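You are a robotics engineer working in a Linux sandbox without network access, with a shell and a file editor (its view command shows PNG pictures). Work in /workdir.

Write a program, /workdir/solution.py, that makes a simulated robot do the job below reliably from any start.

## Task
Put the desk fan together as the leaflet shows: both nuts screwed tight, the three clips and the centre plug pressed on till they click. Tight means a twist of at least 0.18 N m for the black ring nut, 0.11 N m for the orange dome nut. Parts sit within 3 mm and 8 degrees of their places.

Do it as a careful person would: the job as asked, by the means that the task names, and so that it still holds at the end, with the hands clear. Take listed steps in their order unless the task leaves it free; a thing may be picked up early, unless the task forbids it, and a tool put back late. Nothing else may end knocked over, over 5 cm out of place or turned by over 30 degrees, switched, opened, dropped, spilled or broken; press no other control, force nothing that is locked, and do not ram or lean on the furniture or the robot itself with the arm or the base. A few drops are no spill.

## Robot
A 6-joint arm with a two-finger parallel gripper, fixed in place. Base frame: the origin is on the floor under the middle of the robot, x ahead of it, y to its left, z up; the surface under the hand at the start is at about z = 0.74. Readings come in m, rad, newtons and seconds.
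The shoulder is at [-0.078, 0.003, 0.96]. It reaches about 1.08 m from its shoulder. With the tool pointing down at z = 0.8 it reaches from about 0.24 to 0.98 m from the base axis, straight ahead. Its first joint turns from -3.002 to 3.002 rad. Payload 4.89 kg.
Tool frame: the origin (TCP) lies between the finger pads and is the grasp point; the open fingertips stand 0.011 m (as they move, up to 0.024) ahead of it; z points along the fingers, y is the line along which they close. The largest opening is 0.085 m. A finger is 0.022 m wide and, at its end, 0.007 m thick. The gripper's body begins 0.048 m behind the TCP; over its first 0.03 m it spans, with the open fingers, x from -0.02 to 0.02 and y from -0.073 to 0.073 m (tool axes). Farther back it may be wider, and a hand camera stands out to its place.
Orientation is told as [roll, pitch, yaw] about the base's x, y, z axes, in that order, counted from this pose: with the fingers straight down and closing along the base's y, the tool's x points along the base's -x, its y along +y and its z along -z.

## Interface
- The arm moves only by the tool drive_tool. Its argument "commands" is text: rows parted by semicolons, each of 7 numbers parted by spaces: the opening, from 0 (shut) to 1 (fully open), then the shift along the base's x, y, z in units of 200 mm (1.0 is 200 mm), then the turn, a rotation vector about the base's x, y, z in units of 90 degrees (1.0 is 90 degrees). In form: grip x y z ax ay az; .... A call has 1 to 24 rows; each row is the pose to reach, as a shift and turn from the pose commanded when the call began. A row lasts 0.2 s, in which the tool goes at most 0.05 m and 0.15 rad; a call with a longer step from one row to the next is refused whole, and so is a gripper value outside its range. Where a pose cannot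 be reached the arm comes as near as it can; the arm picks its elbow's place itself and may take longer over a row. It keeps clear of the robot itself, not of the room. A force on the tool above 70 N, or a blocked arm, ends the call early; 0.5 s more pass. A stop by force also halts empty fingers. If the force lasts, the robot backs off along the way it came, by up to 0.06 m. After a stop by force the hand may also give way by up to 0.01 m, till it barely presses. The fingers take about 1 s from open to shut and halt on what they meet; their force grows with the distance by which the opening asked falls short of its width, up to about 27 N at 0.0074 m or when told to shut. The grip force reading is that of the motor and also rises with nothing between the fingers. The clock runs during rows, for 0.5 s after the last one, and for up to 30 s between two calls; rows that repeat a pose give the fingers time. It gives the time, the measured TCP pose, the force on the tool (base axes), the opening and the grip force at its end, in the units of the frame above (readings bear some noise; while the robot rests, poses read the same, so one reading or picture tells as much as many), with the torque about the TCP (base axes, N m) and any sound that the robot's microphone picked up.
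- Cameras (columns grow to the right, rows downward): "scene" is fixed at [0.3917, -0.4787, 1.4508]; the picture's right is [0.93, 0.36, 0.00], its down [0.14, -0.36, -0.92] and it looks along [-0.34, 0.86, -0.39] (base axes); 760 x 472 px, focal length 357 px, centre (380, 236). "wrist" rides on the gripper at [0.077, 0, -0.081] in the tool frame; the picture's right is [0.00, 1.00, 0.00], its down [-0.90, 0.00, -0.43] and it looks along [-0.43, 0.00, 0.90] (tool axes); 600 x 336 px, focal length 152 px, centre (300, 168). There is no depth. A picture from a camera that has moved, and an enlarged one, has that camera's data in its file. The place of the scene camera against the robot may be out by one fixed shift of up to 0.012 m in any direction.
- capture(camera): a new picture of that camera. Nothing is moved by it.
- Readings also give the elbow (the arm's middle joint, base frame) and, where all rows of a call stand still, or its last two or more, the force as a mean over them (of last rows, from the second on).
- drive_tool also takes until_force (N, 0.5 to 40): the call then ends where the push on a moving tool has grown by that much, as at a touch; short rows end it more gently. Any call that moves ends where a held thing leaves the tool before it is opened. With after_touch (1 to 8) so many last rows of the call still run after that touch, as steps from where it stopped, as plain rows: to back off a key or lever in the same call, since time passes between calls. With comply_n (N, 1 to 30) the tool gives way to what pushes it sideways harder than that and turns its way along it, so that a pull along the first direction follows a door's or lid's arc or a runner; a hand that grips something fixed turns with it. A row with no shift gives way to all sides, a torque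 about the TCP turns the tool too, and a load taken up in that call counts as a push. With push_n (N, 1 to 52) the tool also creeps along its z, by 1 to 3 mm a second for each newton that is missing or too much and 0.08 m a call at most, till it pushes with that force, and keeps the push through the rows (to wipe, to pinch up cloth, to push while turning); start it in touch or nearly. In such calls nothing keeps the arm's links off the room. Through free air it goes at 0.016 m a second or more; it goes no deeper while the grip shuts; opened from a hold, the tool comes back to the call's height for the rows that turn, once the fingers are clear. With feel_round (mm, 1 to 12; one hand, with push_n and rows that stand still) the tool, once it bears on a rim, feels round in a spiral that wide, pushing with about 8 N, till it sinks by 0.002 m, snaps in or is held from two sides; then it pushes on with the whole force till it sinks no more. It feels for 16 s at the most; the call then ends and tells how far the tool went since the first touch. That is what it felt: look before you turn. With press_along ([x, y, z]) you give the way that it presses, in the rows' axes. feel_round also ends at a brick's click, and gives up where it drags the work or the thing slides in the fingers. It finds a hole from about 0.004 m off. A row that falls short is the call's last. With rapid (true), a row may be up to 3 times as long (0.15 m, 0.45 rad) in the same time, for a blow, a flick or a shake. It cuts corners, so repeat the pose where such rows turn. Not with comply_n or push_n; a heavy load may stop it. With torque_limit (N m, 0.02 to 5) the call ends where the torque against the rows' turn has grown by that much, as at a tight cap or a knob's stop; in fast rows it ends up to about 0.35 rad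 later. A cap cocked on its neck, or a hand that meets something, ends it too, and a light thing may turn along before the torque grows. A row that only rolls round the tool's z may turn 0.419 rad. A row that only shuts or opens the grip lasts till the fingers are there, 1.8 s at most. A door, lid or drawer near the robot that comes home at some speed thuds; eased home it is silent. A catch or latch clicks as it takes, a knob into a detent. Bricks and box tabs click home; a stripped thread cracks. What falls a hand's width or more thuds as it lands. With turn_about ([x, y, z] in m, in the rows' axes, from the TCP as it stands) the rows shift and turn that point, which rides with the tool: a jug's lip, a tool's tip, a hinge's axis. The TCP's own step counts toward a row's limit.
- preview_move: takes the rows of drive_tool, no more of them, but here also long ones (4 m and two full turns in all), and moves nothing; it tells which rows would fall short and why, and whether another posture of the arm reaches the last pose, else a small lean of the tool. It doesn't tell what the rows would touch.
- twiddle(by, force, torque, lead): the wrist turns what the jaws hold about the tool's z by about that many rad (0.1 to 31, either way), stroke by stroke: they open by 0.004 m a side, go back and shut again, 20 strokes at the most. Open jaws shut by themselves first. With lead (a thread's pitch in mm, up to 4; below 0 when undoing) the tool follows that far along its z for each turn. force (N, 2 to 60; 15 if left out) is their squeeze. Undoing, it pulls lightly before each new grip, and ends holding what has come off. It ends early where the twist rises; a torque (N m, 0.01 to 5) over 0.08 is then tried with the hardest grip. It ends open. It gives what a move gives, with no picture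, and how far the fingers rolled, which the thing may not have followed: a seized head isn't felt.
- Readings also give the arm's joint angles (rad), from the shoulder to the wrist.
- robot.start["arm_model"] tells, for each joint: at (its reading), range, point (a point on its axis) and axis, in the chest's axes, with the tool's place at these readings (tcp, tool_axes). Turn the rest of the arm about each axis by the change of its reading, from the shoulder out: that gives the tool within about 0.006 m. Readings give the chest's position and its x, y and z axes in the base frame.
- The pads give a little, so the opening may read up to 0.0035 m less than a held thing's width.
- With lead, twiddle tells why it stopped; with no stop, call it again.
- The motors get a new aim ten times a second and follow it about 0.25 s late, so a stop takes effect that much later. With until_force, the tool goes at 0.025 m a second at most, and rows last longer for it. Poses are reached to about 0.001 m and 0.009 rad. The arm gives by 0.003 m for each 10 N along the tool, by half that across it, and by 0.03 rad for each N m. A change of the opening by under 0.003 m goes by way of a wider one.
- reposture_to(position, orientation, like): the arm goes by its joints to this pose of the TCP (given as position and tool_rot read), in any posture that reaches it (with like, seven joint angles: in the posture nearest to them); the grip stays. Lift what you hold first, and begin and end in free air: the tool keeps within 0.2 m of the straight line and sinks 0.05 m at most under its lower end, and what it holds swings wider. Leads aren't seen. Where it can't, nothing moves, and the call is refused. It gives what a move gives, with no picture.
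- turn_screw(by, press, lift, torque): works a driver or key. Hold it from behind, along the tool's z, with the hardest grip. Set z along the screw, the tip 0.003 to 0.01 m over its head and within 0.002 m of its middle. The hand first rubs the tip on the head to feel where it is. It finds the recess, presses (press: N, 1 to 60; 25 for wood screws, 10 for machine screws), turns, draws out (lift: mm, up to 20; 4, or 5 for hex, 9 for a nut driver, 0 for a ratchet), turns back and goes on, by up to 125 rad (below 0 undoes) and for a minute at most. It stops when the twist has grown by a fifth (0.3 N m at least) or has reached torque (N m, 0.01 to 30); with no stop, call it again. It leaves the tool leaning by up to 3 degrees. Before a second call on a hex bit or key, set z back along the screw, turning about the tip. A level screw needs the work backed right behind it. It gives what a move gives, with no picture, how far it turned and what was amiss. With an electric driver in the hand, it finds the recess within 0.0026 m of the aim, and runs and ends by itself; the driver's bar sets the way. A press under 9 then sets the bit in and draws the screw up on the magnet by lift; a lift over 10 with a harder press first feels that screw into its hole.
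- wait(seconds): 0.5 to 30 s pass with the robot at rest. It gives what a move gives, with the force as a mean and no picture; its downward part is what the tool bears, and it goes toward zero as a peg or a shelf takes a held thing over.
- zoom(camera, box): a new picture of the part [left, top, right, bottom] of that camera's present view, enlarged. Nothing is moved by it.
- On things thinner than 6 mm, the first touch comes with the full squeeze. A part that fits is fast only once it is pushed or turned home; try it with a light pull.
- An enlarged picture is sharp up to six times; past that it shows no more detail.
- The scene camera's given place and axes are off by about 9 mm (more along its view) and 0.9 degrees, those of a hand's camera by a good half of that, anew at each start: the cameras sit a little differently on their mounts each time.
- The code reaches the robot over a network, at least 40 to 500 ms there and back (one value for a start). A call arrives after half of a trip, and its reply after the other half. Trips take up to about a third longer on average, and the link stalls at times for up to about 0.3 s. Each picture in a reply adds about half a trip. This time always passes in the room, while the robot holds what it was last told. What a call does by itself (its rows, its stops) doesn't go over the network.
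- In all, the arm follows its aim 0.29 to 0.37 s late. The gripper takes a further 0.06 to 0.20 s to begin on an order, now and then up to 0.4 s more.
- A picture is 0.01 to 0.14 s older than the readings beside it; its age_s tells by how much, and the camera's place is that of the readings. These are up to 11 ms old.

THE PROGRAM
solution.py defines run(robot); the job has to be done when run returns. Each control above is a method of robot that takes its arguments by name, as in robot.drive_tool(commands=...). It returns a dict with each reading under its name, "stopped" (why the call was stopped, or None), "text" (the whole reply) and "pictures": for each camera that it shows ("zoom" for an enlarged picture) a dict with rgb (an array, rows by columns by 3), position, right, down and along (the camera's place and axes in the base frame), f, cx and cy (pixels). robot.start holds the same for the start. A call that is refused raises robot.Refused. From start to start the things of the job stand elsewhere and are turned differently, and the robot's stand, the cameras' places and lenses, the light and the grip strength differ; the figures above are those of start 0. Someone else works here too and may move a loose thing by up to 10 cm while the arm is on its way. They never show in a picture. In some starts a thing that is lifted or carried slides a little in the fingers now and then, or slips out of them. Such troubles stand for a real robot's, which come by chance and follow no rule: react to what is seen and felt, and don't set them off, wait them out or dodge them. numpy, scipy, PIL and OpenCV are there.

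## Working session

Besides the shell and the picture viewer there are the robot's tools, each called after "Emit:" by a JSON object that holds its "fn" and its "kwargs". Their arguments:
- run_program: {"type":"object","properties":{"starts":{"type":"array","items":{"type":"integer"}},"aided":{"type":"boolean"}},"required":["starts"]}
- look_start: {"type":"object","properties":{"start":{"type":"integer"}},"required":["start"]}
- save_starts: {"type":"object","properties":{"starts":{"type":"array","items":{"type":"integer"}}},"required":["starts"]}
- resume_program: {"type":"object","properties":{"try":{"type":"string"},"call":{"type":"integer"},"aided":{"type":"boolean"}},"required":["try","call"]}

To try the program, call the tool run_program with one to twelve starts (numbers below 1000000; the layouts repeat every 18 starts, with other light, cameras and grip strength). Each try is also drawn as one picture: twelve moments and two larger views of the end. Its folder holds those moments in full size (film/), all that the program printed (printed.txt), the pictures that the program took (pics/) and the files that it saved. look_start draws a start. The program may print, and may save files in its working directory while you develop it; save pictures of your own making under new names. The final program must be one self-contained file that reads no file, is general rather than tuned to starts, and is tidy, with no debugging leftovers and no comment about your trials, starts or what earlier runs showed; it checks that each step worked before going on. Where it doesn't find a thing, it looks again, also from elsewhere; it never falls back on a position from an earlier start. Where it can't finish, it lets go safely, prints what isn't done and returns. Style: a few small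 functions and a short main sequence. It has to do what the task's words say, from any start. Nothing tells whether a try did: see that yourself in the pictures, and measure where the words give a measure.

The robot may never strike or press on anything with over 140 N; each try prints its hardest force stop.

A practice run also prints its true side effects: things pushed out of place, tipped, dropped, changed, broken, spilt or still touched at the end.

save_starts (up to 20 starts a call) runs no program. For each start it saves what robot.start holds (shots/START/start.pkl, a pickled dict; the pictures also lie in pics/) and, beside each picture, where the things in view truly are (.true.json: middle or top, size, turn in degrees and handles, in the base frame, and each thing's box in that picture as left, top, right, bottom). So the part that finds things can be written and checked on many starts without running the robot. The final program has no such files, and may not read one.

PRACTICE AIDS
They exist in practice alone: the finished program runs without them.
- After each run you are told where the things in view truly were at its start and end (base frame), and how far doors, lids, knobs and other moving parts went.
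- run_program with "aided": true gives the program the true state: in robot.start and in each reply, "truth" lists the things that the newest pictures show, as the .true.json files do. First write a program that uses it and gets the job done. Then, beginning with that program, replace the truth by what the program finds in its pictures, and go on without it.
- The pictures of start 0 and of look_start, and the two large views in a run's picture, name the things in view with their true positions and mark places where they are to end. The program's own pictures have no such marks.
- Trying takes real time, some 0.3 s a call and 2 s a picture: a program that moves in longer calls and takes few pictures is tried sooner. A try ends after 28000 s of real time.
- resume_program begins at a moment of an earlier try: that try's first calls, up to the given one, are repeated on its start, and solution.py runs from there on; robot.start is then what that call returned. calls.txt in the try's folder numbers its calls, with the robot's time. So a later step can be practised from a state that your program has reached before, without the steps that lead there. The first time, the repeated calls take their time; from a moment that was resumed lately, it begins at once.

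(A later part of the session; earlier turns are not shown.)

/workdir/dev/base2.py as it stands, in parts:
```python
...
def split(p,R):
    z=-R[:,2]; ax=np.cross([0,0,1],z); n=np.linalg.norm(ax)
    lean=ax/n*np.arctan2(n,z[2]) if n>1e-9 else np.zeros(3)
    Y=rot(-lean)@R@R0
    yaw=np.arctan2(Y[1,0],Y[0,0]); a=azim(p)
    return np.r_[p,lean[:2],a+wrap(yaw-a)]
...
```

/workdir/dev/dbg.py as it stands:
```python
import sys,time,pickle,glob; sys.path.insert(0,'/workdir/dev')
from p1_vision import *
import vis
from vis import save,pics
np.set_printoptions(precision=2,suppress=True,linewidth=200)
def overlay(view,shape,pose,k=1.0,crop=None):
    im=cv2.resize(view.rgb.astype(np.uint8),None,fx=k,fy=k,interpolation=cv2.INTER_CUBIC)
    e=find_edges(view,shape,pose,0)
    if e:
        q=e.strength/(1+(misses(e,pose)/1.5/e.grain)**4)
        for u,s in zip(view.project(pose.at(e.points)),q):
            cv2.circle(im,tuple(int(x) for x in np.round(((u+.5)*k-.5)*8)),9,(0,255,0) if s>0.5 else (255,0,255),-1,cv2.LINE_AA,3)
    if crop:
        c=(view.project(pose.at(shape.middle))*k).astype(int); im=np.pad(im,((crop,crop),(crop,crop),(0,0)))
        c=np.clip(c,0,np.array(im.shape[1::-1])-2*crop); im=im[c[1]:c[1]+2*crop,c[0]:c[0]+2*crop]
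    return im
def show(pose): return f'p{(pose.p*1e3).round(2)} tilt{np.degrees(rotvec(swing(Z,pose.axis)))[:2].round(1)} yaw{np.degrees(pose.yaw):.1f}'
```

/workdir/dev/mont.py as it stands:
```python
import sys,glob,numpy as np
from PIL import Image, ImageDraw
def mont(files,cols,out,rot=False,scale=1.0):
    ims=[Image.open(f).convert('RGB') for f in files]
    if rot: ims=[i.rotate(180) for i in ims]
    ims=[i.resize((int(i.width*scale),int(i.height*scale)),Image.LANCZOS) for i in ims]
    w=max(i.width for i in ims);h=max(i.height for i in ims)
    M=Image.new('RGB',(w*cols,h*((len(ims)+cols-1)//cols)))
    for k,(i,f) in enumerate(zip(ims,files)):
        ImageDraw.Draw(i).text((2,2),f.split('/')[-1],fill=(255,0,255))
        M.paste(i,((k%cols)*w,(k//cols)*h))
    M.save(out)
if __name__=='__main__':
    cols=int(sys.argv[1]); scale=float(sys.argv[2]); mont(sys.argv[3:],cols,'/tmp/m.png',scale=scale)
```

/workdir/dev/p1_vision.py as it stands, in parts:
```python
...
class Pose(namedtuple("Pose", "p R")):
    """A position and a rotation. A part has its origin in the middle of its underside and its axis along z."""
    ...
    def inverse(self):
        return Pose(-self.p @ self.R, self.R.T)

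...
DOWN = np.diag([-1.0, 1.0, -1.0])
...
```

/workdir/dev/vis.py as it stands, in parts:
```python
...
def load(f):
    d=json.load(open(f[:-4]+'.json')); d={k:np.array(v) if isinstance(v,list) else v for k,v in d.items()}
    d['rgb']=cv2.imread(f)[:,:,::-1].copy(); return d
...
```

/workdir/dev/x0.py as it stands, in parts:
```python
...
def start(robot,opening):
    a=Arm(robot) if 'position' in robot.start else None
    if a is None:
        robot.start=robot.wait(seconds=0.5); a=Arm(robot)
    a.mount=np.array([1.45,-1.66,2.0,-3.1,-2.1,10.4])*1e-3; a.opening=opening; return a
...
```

Emit:
{"fn": "resume_program", "kwargs": {"try": "014_start0", "call": 149}}

```text
start 0: the program ran to its end; ended at 585 s after 92 calls; force stops 0; side effects: none; picture: runs/015_start0/film.png
truly, at the start (base frame, m): back guard middle [0.038, 0.662, 0.779], turned 20.0 degrees; blue rotor middle [-0.176, 0.542, 0.765], turned -165.0 degrees; front guard middle [0.475, 0.646, 0.774], turned 91.0 degrees; black ring nut middle [0.167, 0.483, 0.759], turned -120.0 degrees; orange dome nut middle [0.497, 0.417, 0.748], turned 96.0 degrees; teal stud clip middle [0.632, 0.492, 0.76], turned -63.0 degrees; teal centre plug middle [0.52, 0.493, 0.763], turned -108.0 degrees
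truly, at the end (base frame, m): back guard middle [0.25, 0.574, 0.841], turned 0.0 degrees; blue rotor middle [0.247, 0.581, 0.851], turned 154.0 degrees; front guard middle [0.258, 0.588, 0.876], turned 120.0 degrees; black ring nut middle [0.249, 0.583, 0.824], turned -122.0 degrees; teal stud clip middle [0.25, 0.487, 0.866], turned -2.0 degrees; teal centre plug middle [0.25, 0.583, 0.899], turned -77.0 degrees; fan body middle [0.249, 0.633, 0.812], turned 0.0 degrees; fan kit board middle [0.25, 0.62, 0.772], turned 0.0 degrees; fan leaflet middle [0.25, 0.897, 0.873], turned 0.0 degrees
0.02] w 0.0142 | stopped in row 11: the force on the tool changed by as much as was asked; the commanded pose now lies on the r
  see in 0.65 p[249.5 486.1 858.5] tilt[-0.1 -0.3] yaw64.3 | moved [ 0.1 -0.2  0.9]
  see left 0.86 p[249.6 485.4 859.3] tilt[-0.5 -0.2] yaw64.3 | moved [ 0.1 -0.7  0.9]
press t: 535.0 [250.5 483.2 898. ] yaw 89.6 F [-0.9 -0.6  4.5] T [-0.01  0.03  0.01] w 0.0001 | stopped in row 19: the force on the tool changed by as much as was asked; the commanded pose now lies on the r
  see pressed 0.87 p[249.5 485.7 859.2] tilt[-0.6 -0.2] yaw64.3 | moved [-0.1  0.3 -0.1]
  see plug 0.9 p[520.1 492.6 752.2] tilt[-0.2  0.1] yaw0.0 | moved [-0.2  0.   0.2]
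down t: 544.8 [519.5 491.3 784.4] yaw 29.8 F [ 0.9  0.1 -0.4] T [ 0.    0.   -0.01] w 0.053 | 
shut t: 551.0 [519.7 492.1 786.6] yaw 30.3 F [0.6 0.7 0.9] T [ 0.01  0.   -0.02] w 0.0387 | mean force: [-0.02, 0.13, 0.28]
  see shut 0.9 p[520.2 492.3 751.7] tilt[-0.5 -0.3] yaw-2.1 | moved [ 0.1 -0.3 -0.4]
over t: 555.5 [248.2 583.8 944.7] yaw 60.0 F [ 0.9 -0.7  0. ] T [0.   0.   0.02] w 0.0387 | 
  see over 0.84 p[248.6 585.  910. ] tilt[ 0.4 -0.2] yaw27.5 | moved [0.4 0.5 0.1]
near t: 561.8 [249.  582.6 934.3] yaw 60.6 F [-0.4  0.5  0.2] T [-0.01 -0.02  0.  ] w 0.0387 | 
in4 t: 564.6 [249.1 581.6 928.2] yaw 60.6 F [ 0.7 -0.6  0.2] T [0.04 0.03 0.02] w 0.0387 | stopped in row 11: the force on the tool changed by as much as was asked; the commanded pose now lies on the r
  see in 0.84 p[249.2 582.8 893.4] tilt[ 1.8 -0.8] yaw28.2 | moved [-0.1  0.2 -0. ]
in10 t: 567.7 [249.2 581.9 925.5] yaw 60.6 F [ 0.6  0.2 -1.1] T [0.05 0.   0.  ] w 0.0387 | stopped in row 10: the force on the tool changed by as much as was asked; the commanded pose now lies on the r
  see in 0.83 p[249.5 583.3 890.8] tilt[ 1.9 -0.8] yaw28.2 | moved [0.1 0.5 0. ]
in20 t: 571.8 [249.9 582.3 922.6] yaw 60.6 F [ 0.  -0.1  0.4] T [-0.02 -0.02  0.04] w 0.0387 | heard: snap / stopped in row 15: the force on the tool changed by as much as was asked; the commanded pose now lies on the r
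  see in 0.87 p[249.9 583.2 887.9] tilt[0.2 0.2] yaw28.2 | moved [-0.2 -0.1  0. ]
  see left 0.92 p[249.8 582.9 888.2] tilt[-0.   0.1] yaw28.2 | moved [-0.1 -0.2  0.3]
press t: 582.1 [250.1 582.1 933.9] yaw 60.6 F [-0.9 -0.3  3.9] T [0.   0.03 0.02] w 0.0 | stopped in row 22: the force on the tool changed by as much as was asked; the commanded pose now lies on the r
  see pressed 0.93 p[250.1 583.2 888.1] tilt[-0.  0.] yaw28.2 | moved [ 0.3  0.3 -0.1]
```

```bash
cd /workdir && cut -c1-200 runs/015_start0/printed.txt | head -24; python3 dev/mont.py 5 0.65 runs/015_start0/o*.png
```

```text
  see fan 0.64 p[249.8 582.8 813.5] tilt[ 0.1 -0.1] yaw-90.3 | moved [-0.2 -2.2 -0.5]
  see front 0.75 p[466.3 645.6 751.6] tilt[-0.1  0.2] yaw0.5 | moved [ 0.  -0.2 -0.4]
down t: 466.9 [466.5 645.  809.6] yaw 29.6 F [ 0.4 -0.5 -0.4] T [-0.03  0.   -0.02] w 0.0559 | 
shut t: 473.8 [466.5 645.6 810. ] yaw 30.2 F [ 0.4 -0.5  0.3] T [ 0.03 -0.02  0.04] w 0.0427 | mean force: [0.07, -0.14, 0.1]
  see shut 0.74 p[466.7 645.6 751.7] tilt[-0.2  0.1] yaw0.5 | moved [0.3 0.  0.1]
over t: 477.6 [249.7 581.2 946.2] yaw 59.4 F [-0.5  0.3 -0.3] T [-0.01 -0.02 -0.02] w 0.0425 | 
  see over 0.7 p[250.3 581.6 887.6] tilt[ 0.3 -0.1] yaw29.7 | moved [ 0.2 -0.  -0.3]
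near t: 483.8 [249.  581.9 930.3] yaw 59.4 F [-0.7 -0.2 -0.9] T [-0.01  0.01  0.02] w 0.0425 | 
in t: 486.8 [249.1 583.2 912.1] yaw 59.4 F [-0.1 -0.1  3.9] T [-0.09  0.02  0.03] w 0.0425 | 
p[249.8 583.6 853.5] tilt[ 0.2 -0.2] yaw29.6 p[249.7 582.7 853.5] tilt[ 0.1 -0.1] yaw29.7
  see in 0.64 p[249.2 583.4 853.6] tilt[-0.1  0.2] yaw29.7 | moved [-0.6 -0.2  0. ]
  see left 0.73 p[249.1 583.4 853.7] tilt[-0.1  0.2] yaw29.6 | moved [-0.1  0.   0.2]
  see clip 0.82 p[632.2 491.6 752. ] tilt[-0.8  1.6] yaw-0.0 | moved [-0.1 -0.1  0. ]
down t: 497.6 [630.8 488.9 780.9] yaw 29.7 F [ 0.4  0.8 -1.1] T [0.01 0.   0.  ] w 0.0276 | 
shut t: 503.8 [630.  490.8 781.4] yaw 30.2 F [-0.4  0.3 -0.3] T [ 0.   -0.01  0.01] w 0.0142 | mean force: [0.0, 0.16, 0.32]
  see shut 0.72 p[631.3 491.4 753.1] tilt[1.  0.5] yaw4.7 | moved [-0.9 -0.2  1. ]
over t: 508.9 [248.7 482.3 906.6] yaw 89.7 F [-0.1 -0.4  0.9] T [ 0.02 -0.01  0.01] w 0.0142 | 
  see over 0.64 p[249.3 484.6 878.1] tilt[-0.3 -1.5] yaw64.4 | moved [-0.1  1.  -0.2]
near t: 515.4 [249.3 483.2 899.9] yaw 89.6 F [-0.7  0.2 -0.1] T [0.   0.04 0.01] w 0.0142 | 
in4 t: 519.3 [249.2 483.7 886.3] yaw 89.6 F [-0.1  0.4  0. ] T [-0.03 -0.04  0.02] w 0.0142 | heard: snap / stopped in row 16: the force on the tool changed by as much as was asked; the commanded pose
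  see in 0.63 p[249.4 486.  858.5] tilt[-1.1 -0.4] yaw64.4 | moved [ 0.2 -0.3  0.8]
in10 t: 522.0 [249.2 483.8 886.3] yaw 89.7 F [0.5 0.6 1.3] T [ 0.02 -0.04 -0.01] w 0.0142 | stopped in row 7: the force on the tool changed by as much as was asked; the commanded pose now lies on the 
  see in 0.64 p[249.4 486.5 857.8] tilt[-2.6 -0.8] yaw64.2 | moved [0.3 0.2 0. ]
in20 t: 525.4 [249.3 483.7 886.1] yaw 89.6 F [0.6 2.1 1.6] T [ 0.06 -0.02 -0.02] w 0.0142 | stopped in row 11: the force on the tool changed by as much as was asked; the commanded pose now lies on the
```

View /tmp/m.png

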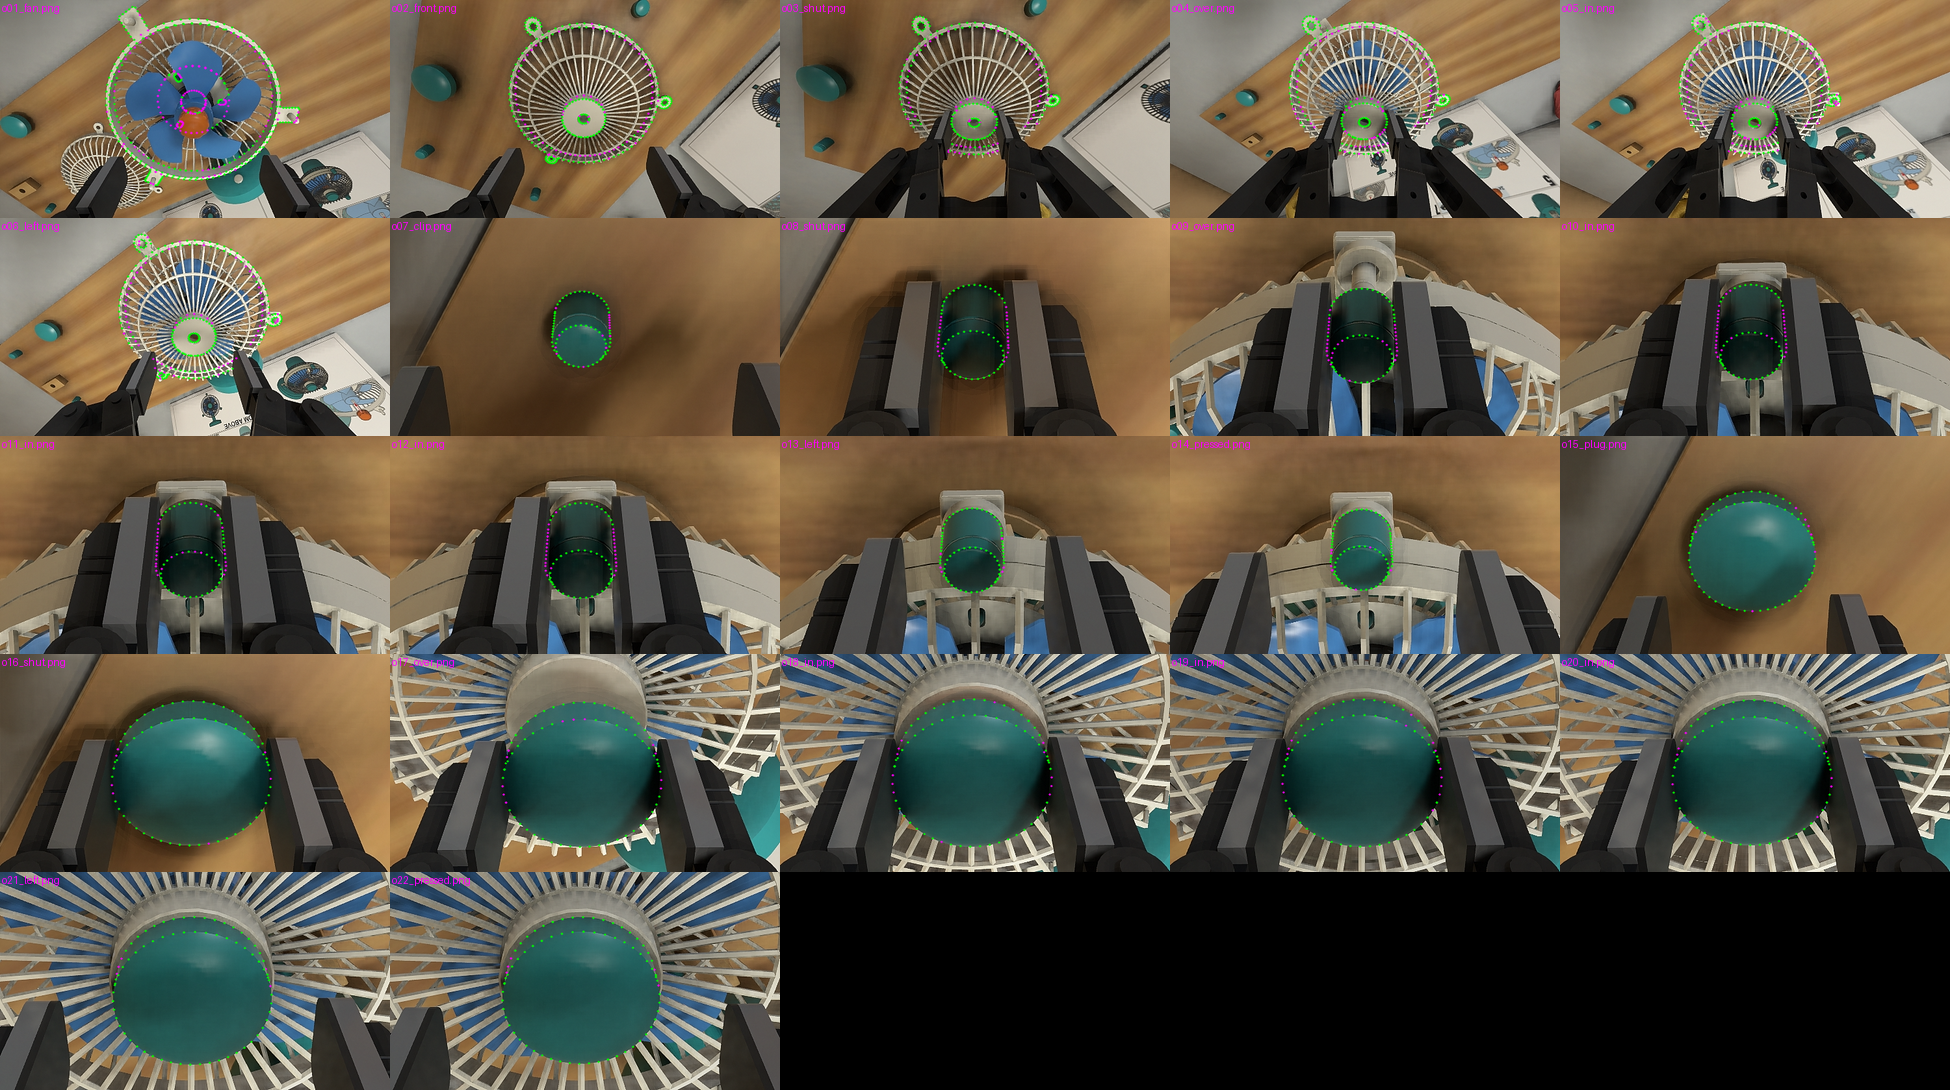

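```bash
cd /workdir/dev
python3 - <<'E'
from dbg import *
import pprint
for s in range(18):
    st=pickle.load(open(f'/workdir/shots/{s}/start.pkl','rb'))
    T=Pose(np.array(st['position']),Rotation.from_euler('xyz',st['tool_rot']).as_matrix()@DOWN); p=st['pictures']['wrist']
    C=T.inverse()@Pose(np.array(p['position']),np.array([p[k] for k in ('right','down','along')]).T)
    print(s,T.p,np.array(st['tool_rot']),C.p*1e3,C.R[:,2].round(3),round(p['f'],1),p['rgb'].shape,[k for k in st if 'chest' in k][:1],np.array(st['chest position'] if 'chest position' in st else 0))
print(st.keys()); pprint.pprint(st['arm_model'],width=200,compact=True)
L=pickle.load(open('layouts.pkl','rb')); print(type(L)); l=L[0]; print(l.keys() if hasattr(l,'keys') else l)
E
```

```text
0 [-0.06  0.56  1.13] [0. 0. 0.] [ 76.7  -0.2 -81.2] [-0.43  0.    0.9 ] 151.6 (336, 600, 3) ['chest position'] [-0.   -0.    0.96]
1 [0.6  0.08 1.08] [ 0. -0.  0.] [ 76.34   0.   -81.75] [-0.43  0.    0.9 ] 151.6 (336, 600, 3) ['chest position'] [0.   0.   0.96]
2 [0.29 0.48 1.09] [0. 0. 0.] [ 76.7   0.3 -81.3] [-0.43  0.    0.9 ] 151.6 (336, 600, 3) ['chest position'] [0.   0.   0.96]
3 [0.56 0.03 1.07] [0. 0. 0.] [ 77.1   0.2 -81.4] [-0.43 -0.    0.9 ] 151.6 (336, 600, 3) ['chest position'] [-0.    0.    0.96]
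4 [0.49 0.22 1.09] [0. 0. 0.] [ 76.9  -0.1 -81.2] [-0.43 -0.    0.9 ] 151.6 (336, 600, 3) ['chest position'] [0.   0.   0.96]
5 [ 0.57 -0.12  1.09] [0. 0. 0.] [ 76.9  -0.2 -81.3] [-0.43 -0.    0.9 ] 151.6 (336, 600, 3) ['chest position'] [-0.    0.    0.96]
6 [0.26 0.42 1.09] [0. 0. 0.] [ 77.4  -0.1 -81.3] [-0.43 -0.    0.9 ] 151.6 (336, 600, 3) ['chest position'] [-0.    0.    0.96]
7 [0.01 0.44 1.03] [0. 0. 0.] [ 76.3   0.1 -81.2] [-0.43  0.    0.9 ] 151.6 (336, 600, 3) ['chest position'] [-0.   -0.    0.96]
8 [0.53 0.25 1.04] [0. 0. 0.] [ 77.   -0.5 -81.4] [-0.43 -0.    0.9 ] 151.6 (336, 600, 3) ['chest position'] [-0.   -0.    0.96]
9 [0.38 0.4  1.08] [0. 0. 0.] [ 76.9   0.4 -81.2] [-0.43  0.    0.9 ] 151.6 (336, 600, 3) ['chest position'] [0.   0.   0.96]
10 [-0.03  0.58  1.12] [0. 0. 0.] [ 77.6  -0.2 -80.9] [-0.43 -0.    0.9 ] 151.6 (336, 600, 3) ['chest position'] [-0.    0.    0.96]
11 [0.09 0.58 1.09] [0. 0. 0.] [ 76.9   0.1 -81.2] [-0.43  0.    0.9 ] 151.6 (336, 600, 3) ['chest position'] [-0.    0.    0.96]
12 [0.26 0.4  1.05] [0. 0. 0.] [ 76.9  -0.1 -81.6] [-0.43 -0.    0.9 ] 151.6 (336, 600, 3) ['chest position'] [-0.    0.    0.96]
13 [0.29 0.37 1.11] [0. 0. 0.] [ 77.1   0.3 -81.5] [-0.43  0.    0.9 ] 151.6 (336, 600, 3) ['chest position'] [ 0.   -0.    0.96]
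14 [ 0.15 -0.53  1.05] [0. 0. 0.] [ 77.   -0.2 -81.4] [-0.43  0.    0.9 ] 151.6 (336, 600, 3) ['chest position'] [ 0.   -0.    0.96]
15 [ 0.12 -0.58  1.1 ] [0. 0. 0.] [ 77.3   0.1 -81.5] [-0.43 -0.    0.9 ] 151.6 (336, 600, 3) ['chest position'] [-0.   -0.    0.96]
16 [0.17 0.59 1.11] [0. 0. 0.] [ 77.3   0.3 -81.6] [-0.43 -0.    0.9 ] 151.6 (336, 600, 3) ['chest position'] [ 0.   -0.    0.96]
17 [0.12 0.44 1.04] [0. 0. 0.] [ 76.6   0.2 -81.2] [-0.43  0.    0.9 ] 151.6 (336, 600, 3) ['chest position'] [ 0.   -0.    0.96]
dict_keys(['stopped', 'text', 't', 'position', 'tool_rot', 'wrist_force', 'torque', 'gripper_width', 'grasp_force', 'joint angles', 'elbow', 'chest position', 'chest axes', 'pictures', 'arm_model'])
{'at': [1.14057, -0.13125, 0.0, 1.95669, 1.82544, 1.5708, 1.14057],
 'axis': [[0.0, 0.0, 1.0], [-0.9088, 0.4171, 0.0], [0.0, 0.0, 0.0], [-0.9088, 0.4171, 0.0], [0.9088, -0.4171, 0.0], [-0.4171, -0.9088, 0.0], [0.0, 0.0, -1.0]],
 'point': [[0.06, 0.0, 0.0], [-0.0654, 0.0576, 0.0], [-0.0654, 0.0576, 0.0], [0.0304, -0.0476, 0.4213], [0.1887, 0.2971, 0.3226], [0.0733, 0.3501, 0.3226], [0.115, 0.441, 0.2226]],
 'range': [[-2.96706, 2.96706], [-1.65806, 1.95477], [0.0, 0.0], [0.03491, 2.86234], [-1.15192, 4.76475], [-2.96706, 2.96706], [-3.05433, 3.05433]],
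 'slides': [False, False, False, False, False, False, False],
 'tcp': [0.115, 0.441, 0.0805],
 'tool_axes': [[-1.0, 0.0, 0.0], [0.0, 1.0, 0.0], [0.0, 0.0, -1.0]]}
<class 'dict'>
dict_keys(['M', 'yaw', 'things'])
```

```bash
cd /workdir/dev && sed -n '/^def run/,$p' ../runs/005_start18/solution.py | head -30; python3 - <<'E'
from dbg import *
L=pickle.load(open('layouts.pkl','rb'))
for s,l in L.items():
    M=np.array(l['M'])[:2]; out=[]
    T=l['things']
    if s==0: print(l['M'],l['yaw'],T[0])
    for t in T:
        if any(k in t['name'] for k in ('guard','rotor','nut','clip','plug')):
            p=np.array(t['middle'])[:2]; out.append((round(np.linalg.norm(p-M)*1e3),t['name'].split()[-1 if 'guard' not in t['name'] else 0],round(np.linalg.norm(p-[0.06,0]),2)))
    print(s,sorted(out)[:3],[o for o in out if o[2]>0.85 or o[2]<0.4])
E
python3 mont.py 3 1 ../runs/005_start22/pics/*zoom.png ../runs/006_start31/pics/*zoom.png ../runs/005_start26/pics/*zoom.png
```

```text
def run(robot):
    a=Arm(robot)
    T={t['name']:t for t in robot.start['truth']}
    m=(np.array(T['back guard']['centre'])+T['front guard']['centre'])/2
    az=np.arctan2(m[1],m[0]-0.06)
    a.go([m[0]-0.1*np.cos(az),m[1]-0.1*np.sin(az),1.1],Rz(az)@R0,hold=3)
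    r=robot.capture(camera='wrist')
    T={t['name']:t for t in r['truth']}
    print('body',T['fan body'],T.get('fan kit board'))
    b=T['fan body']; yaw=D(b['yaw']); M=np.array(b['centre'])+Rz(yaw)@[0,-0.05,0]; M[2]=0
    log=[]
    for x in (-0.28,0,0.28):
        p=M+Rz(yaw)@[x,-0.04,1.0]
        d=p[:2]-[0.06,0]; n=np.linalg.norm(d); p[:2]-=d/n*max(0,n-0.8)
        a.go(p,Rz(yaw+np.pi/2)@R0,hold=3)
        zoomat(a,M+Rz(yaw)@[x,-0.02,0.75],0.5)
        log.append(a.z['truth'])
    pickle.dump(dict(M=M,yaw=yaw,log=log),open('truth.pkl','wb'))
[0.25 0.58 0.  ] 0.0 {'name': 'back guard', 'centre': [0.038, 0.662, 0.779], 'size': [0.189, 0.191, 0.055], 'yaw': 20.0, 'tilt': 0, 'foot_top_z': [0.752, 0.807]}Traceback (most recent call last):
  File "<stdin>", line 9, in <module>
KeyError: 'middle'
```

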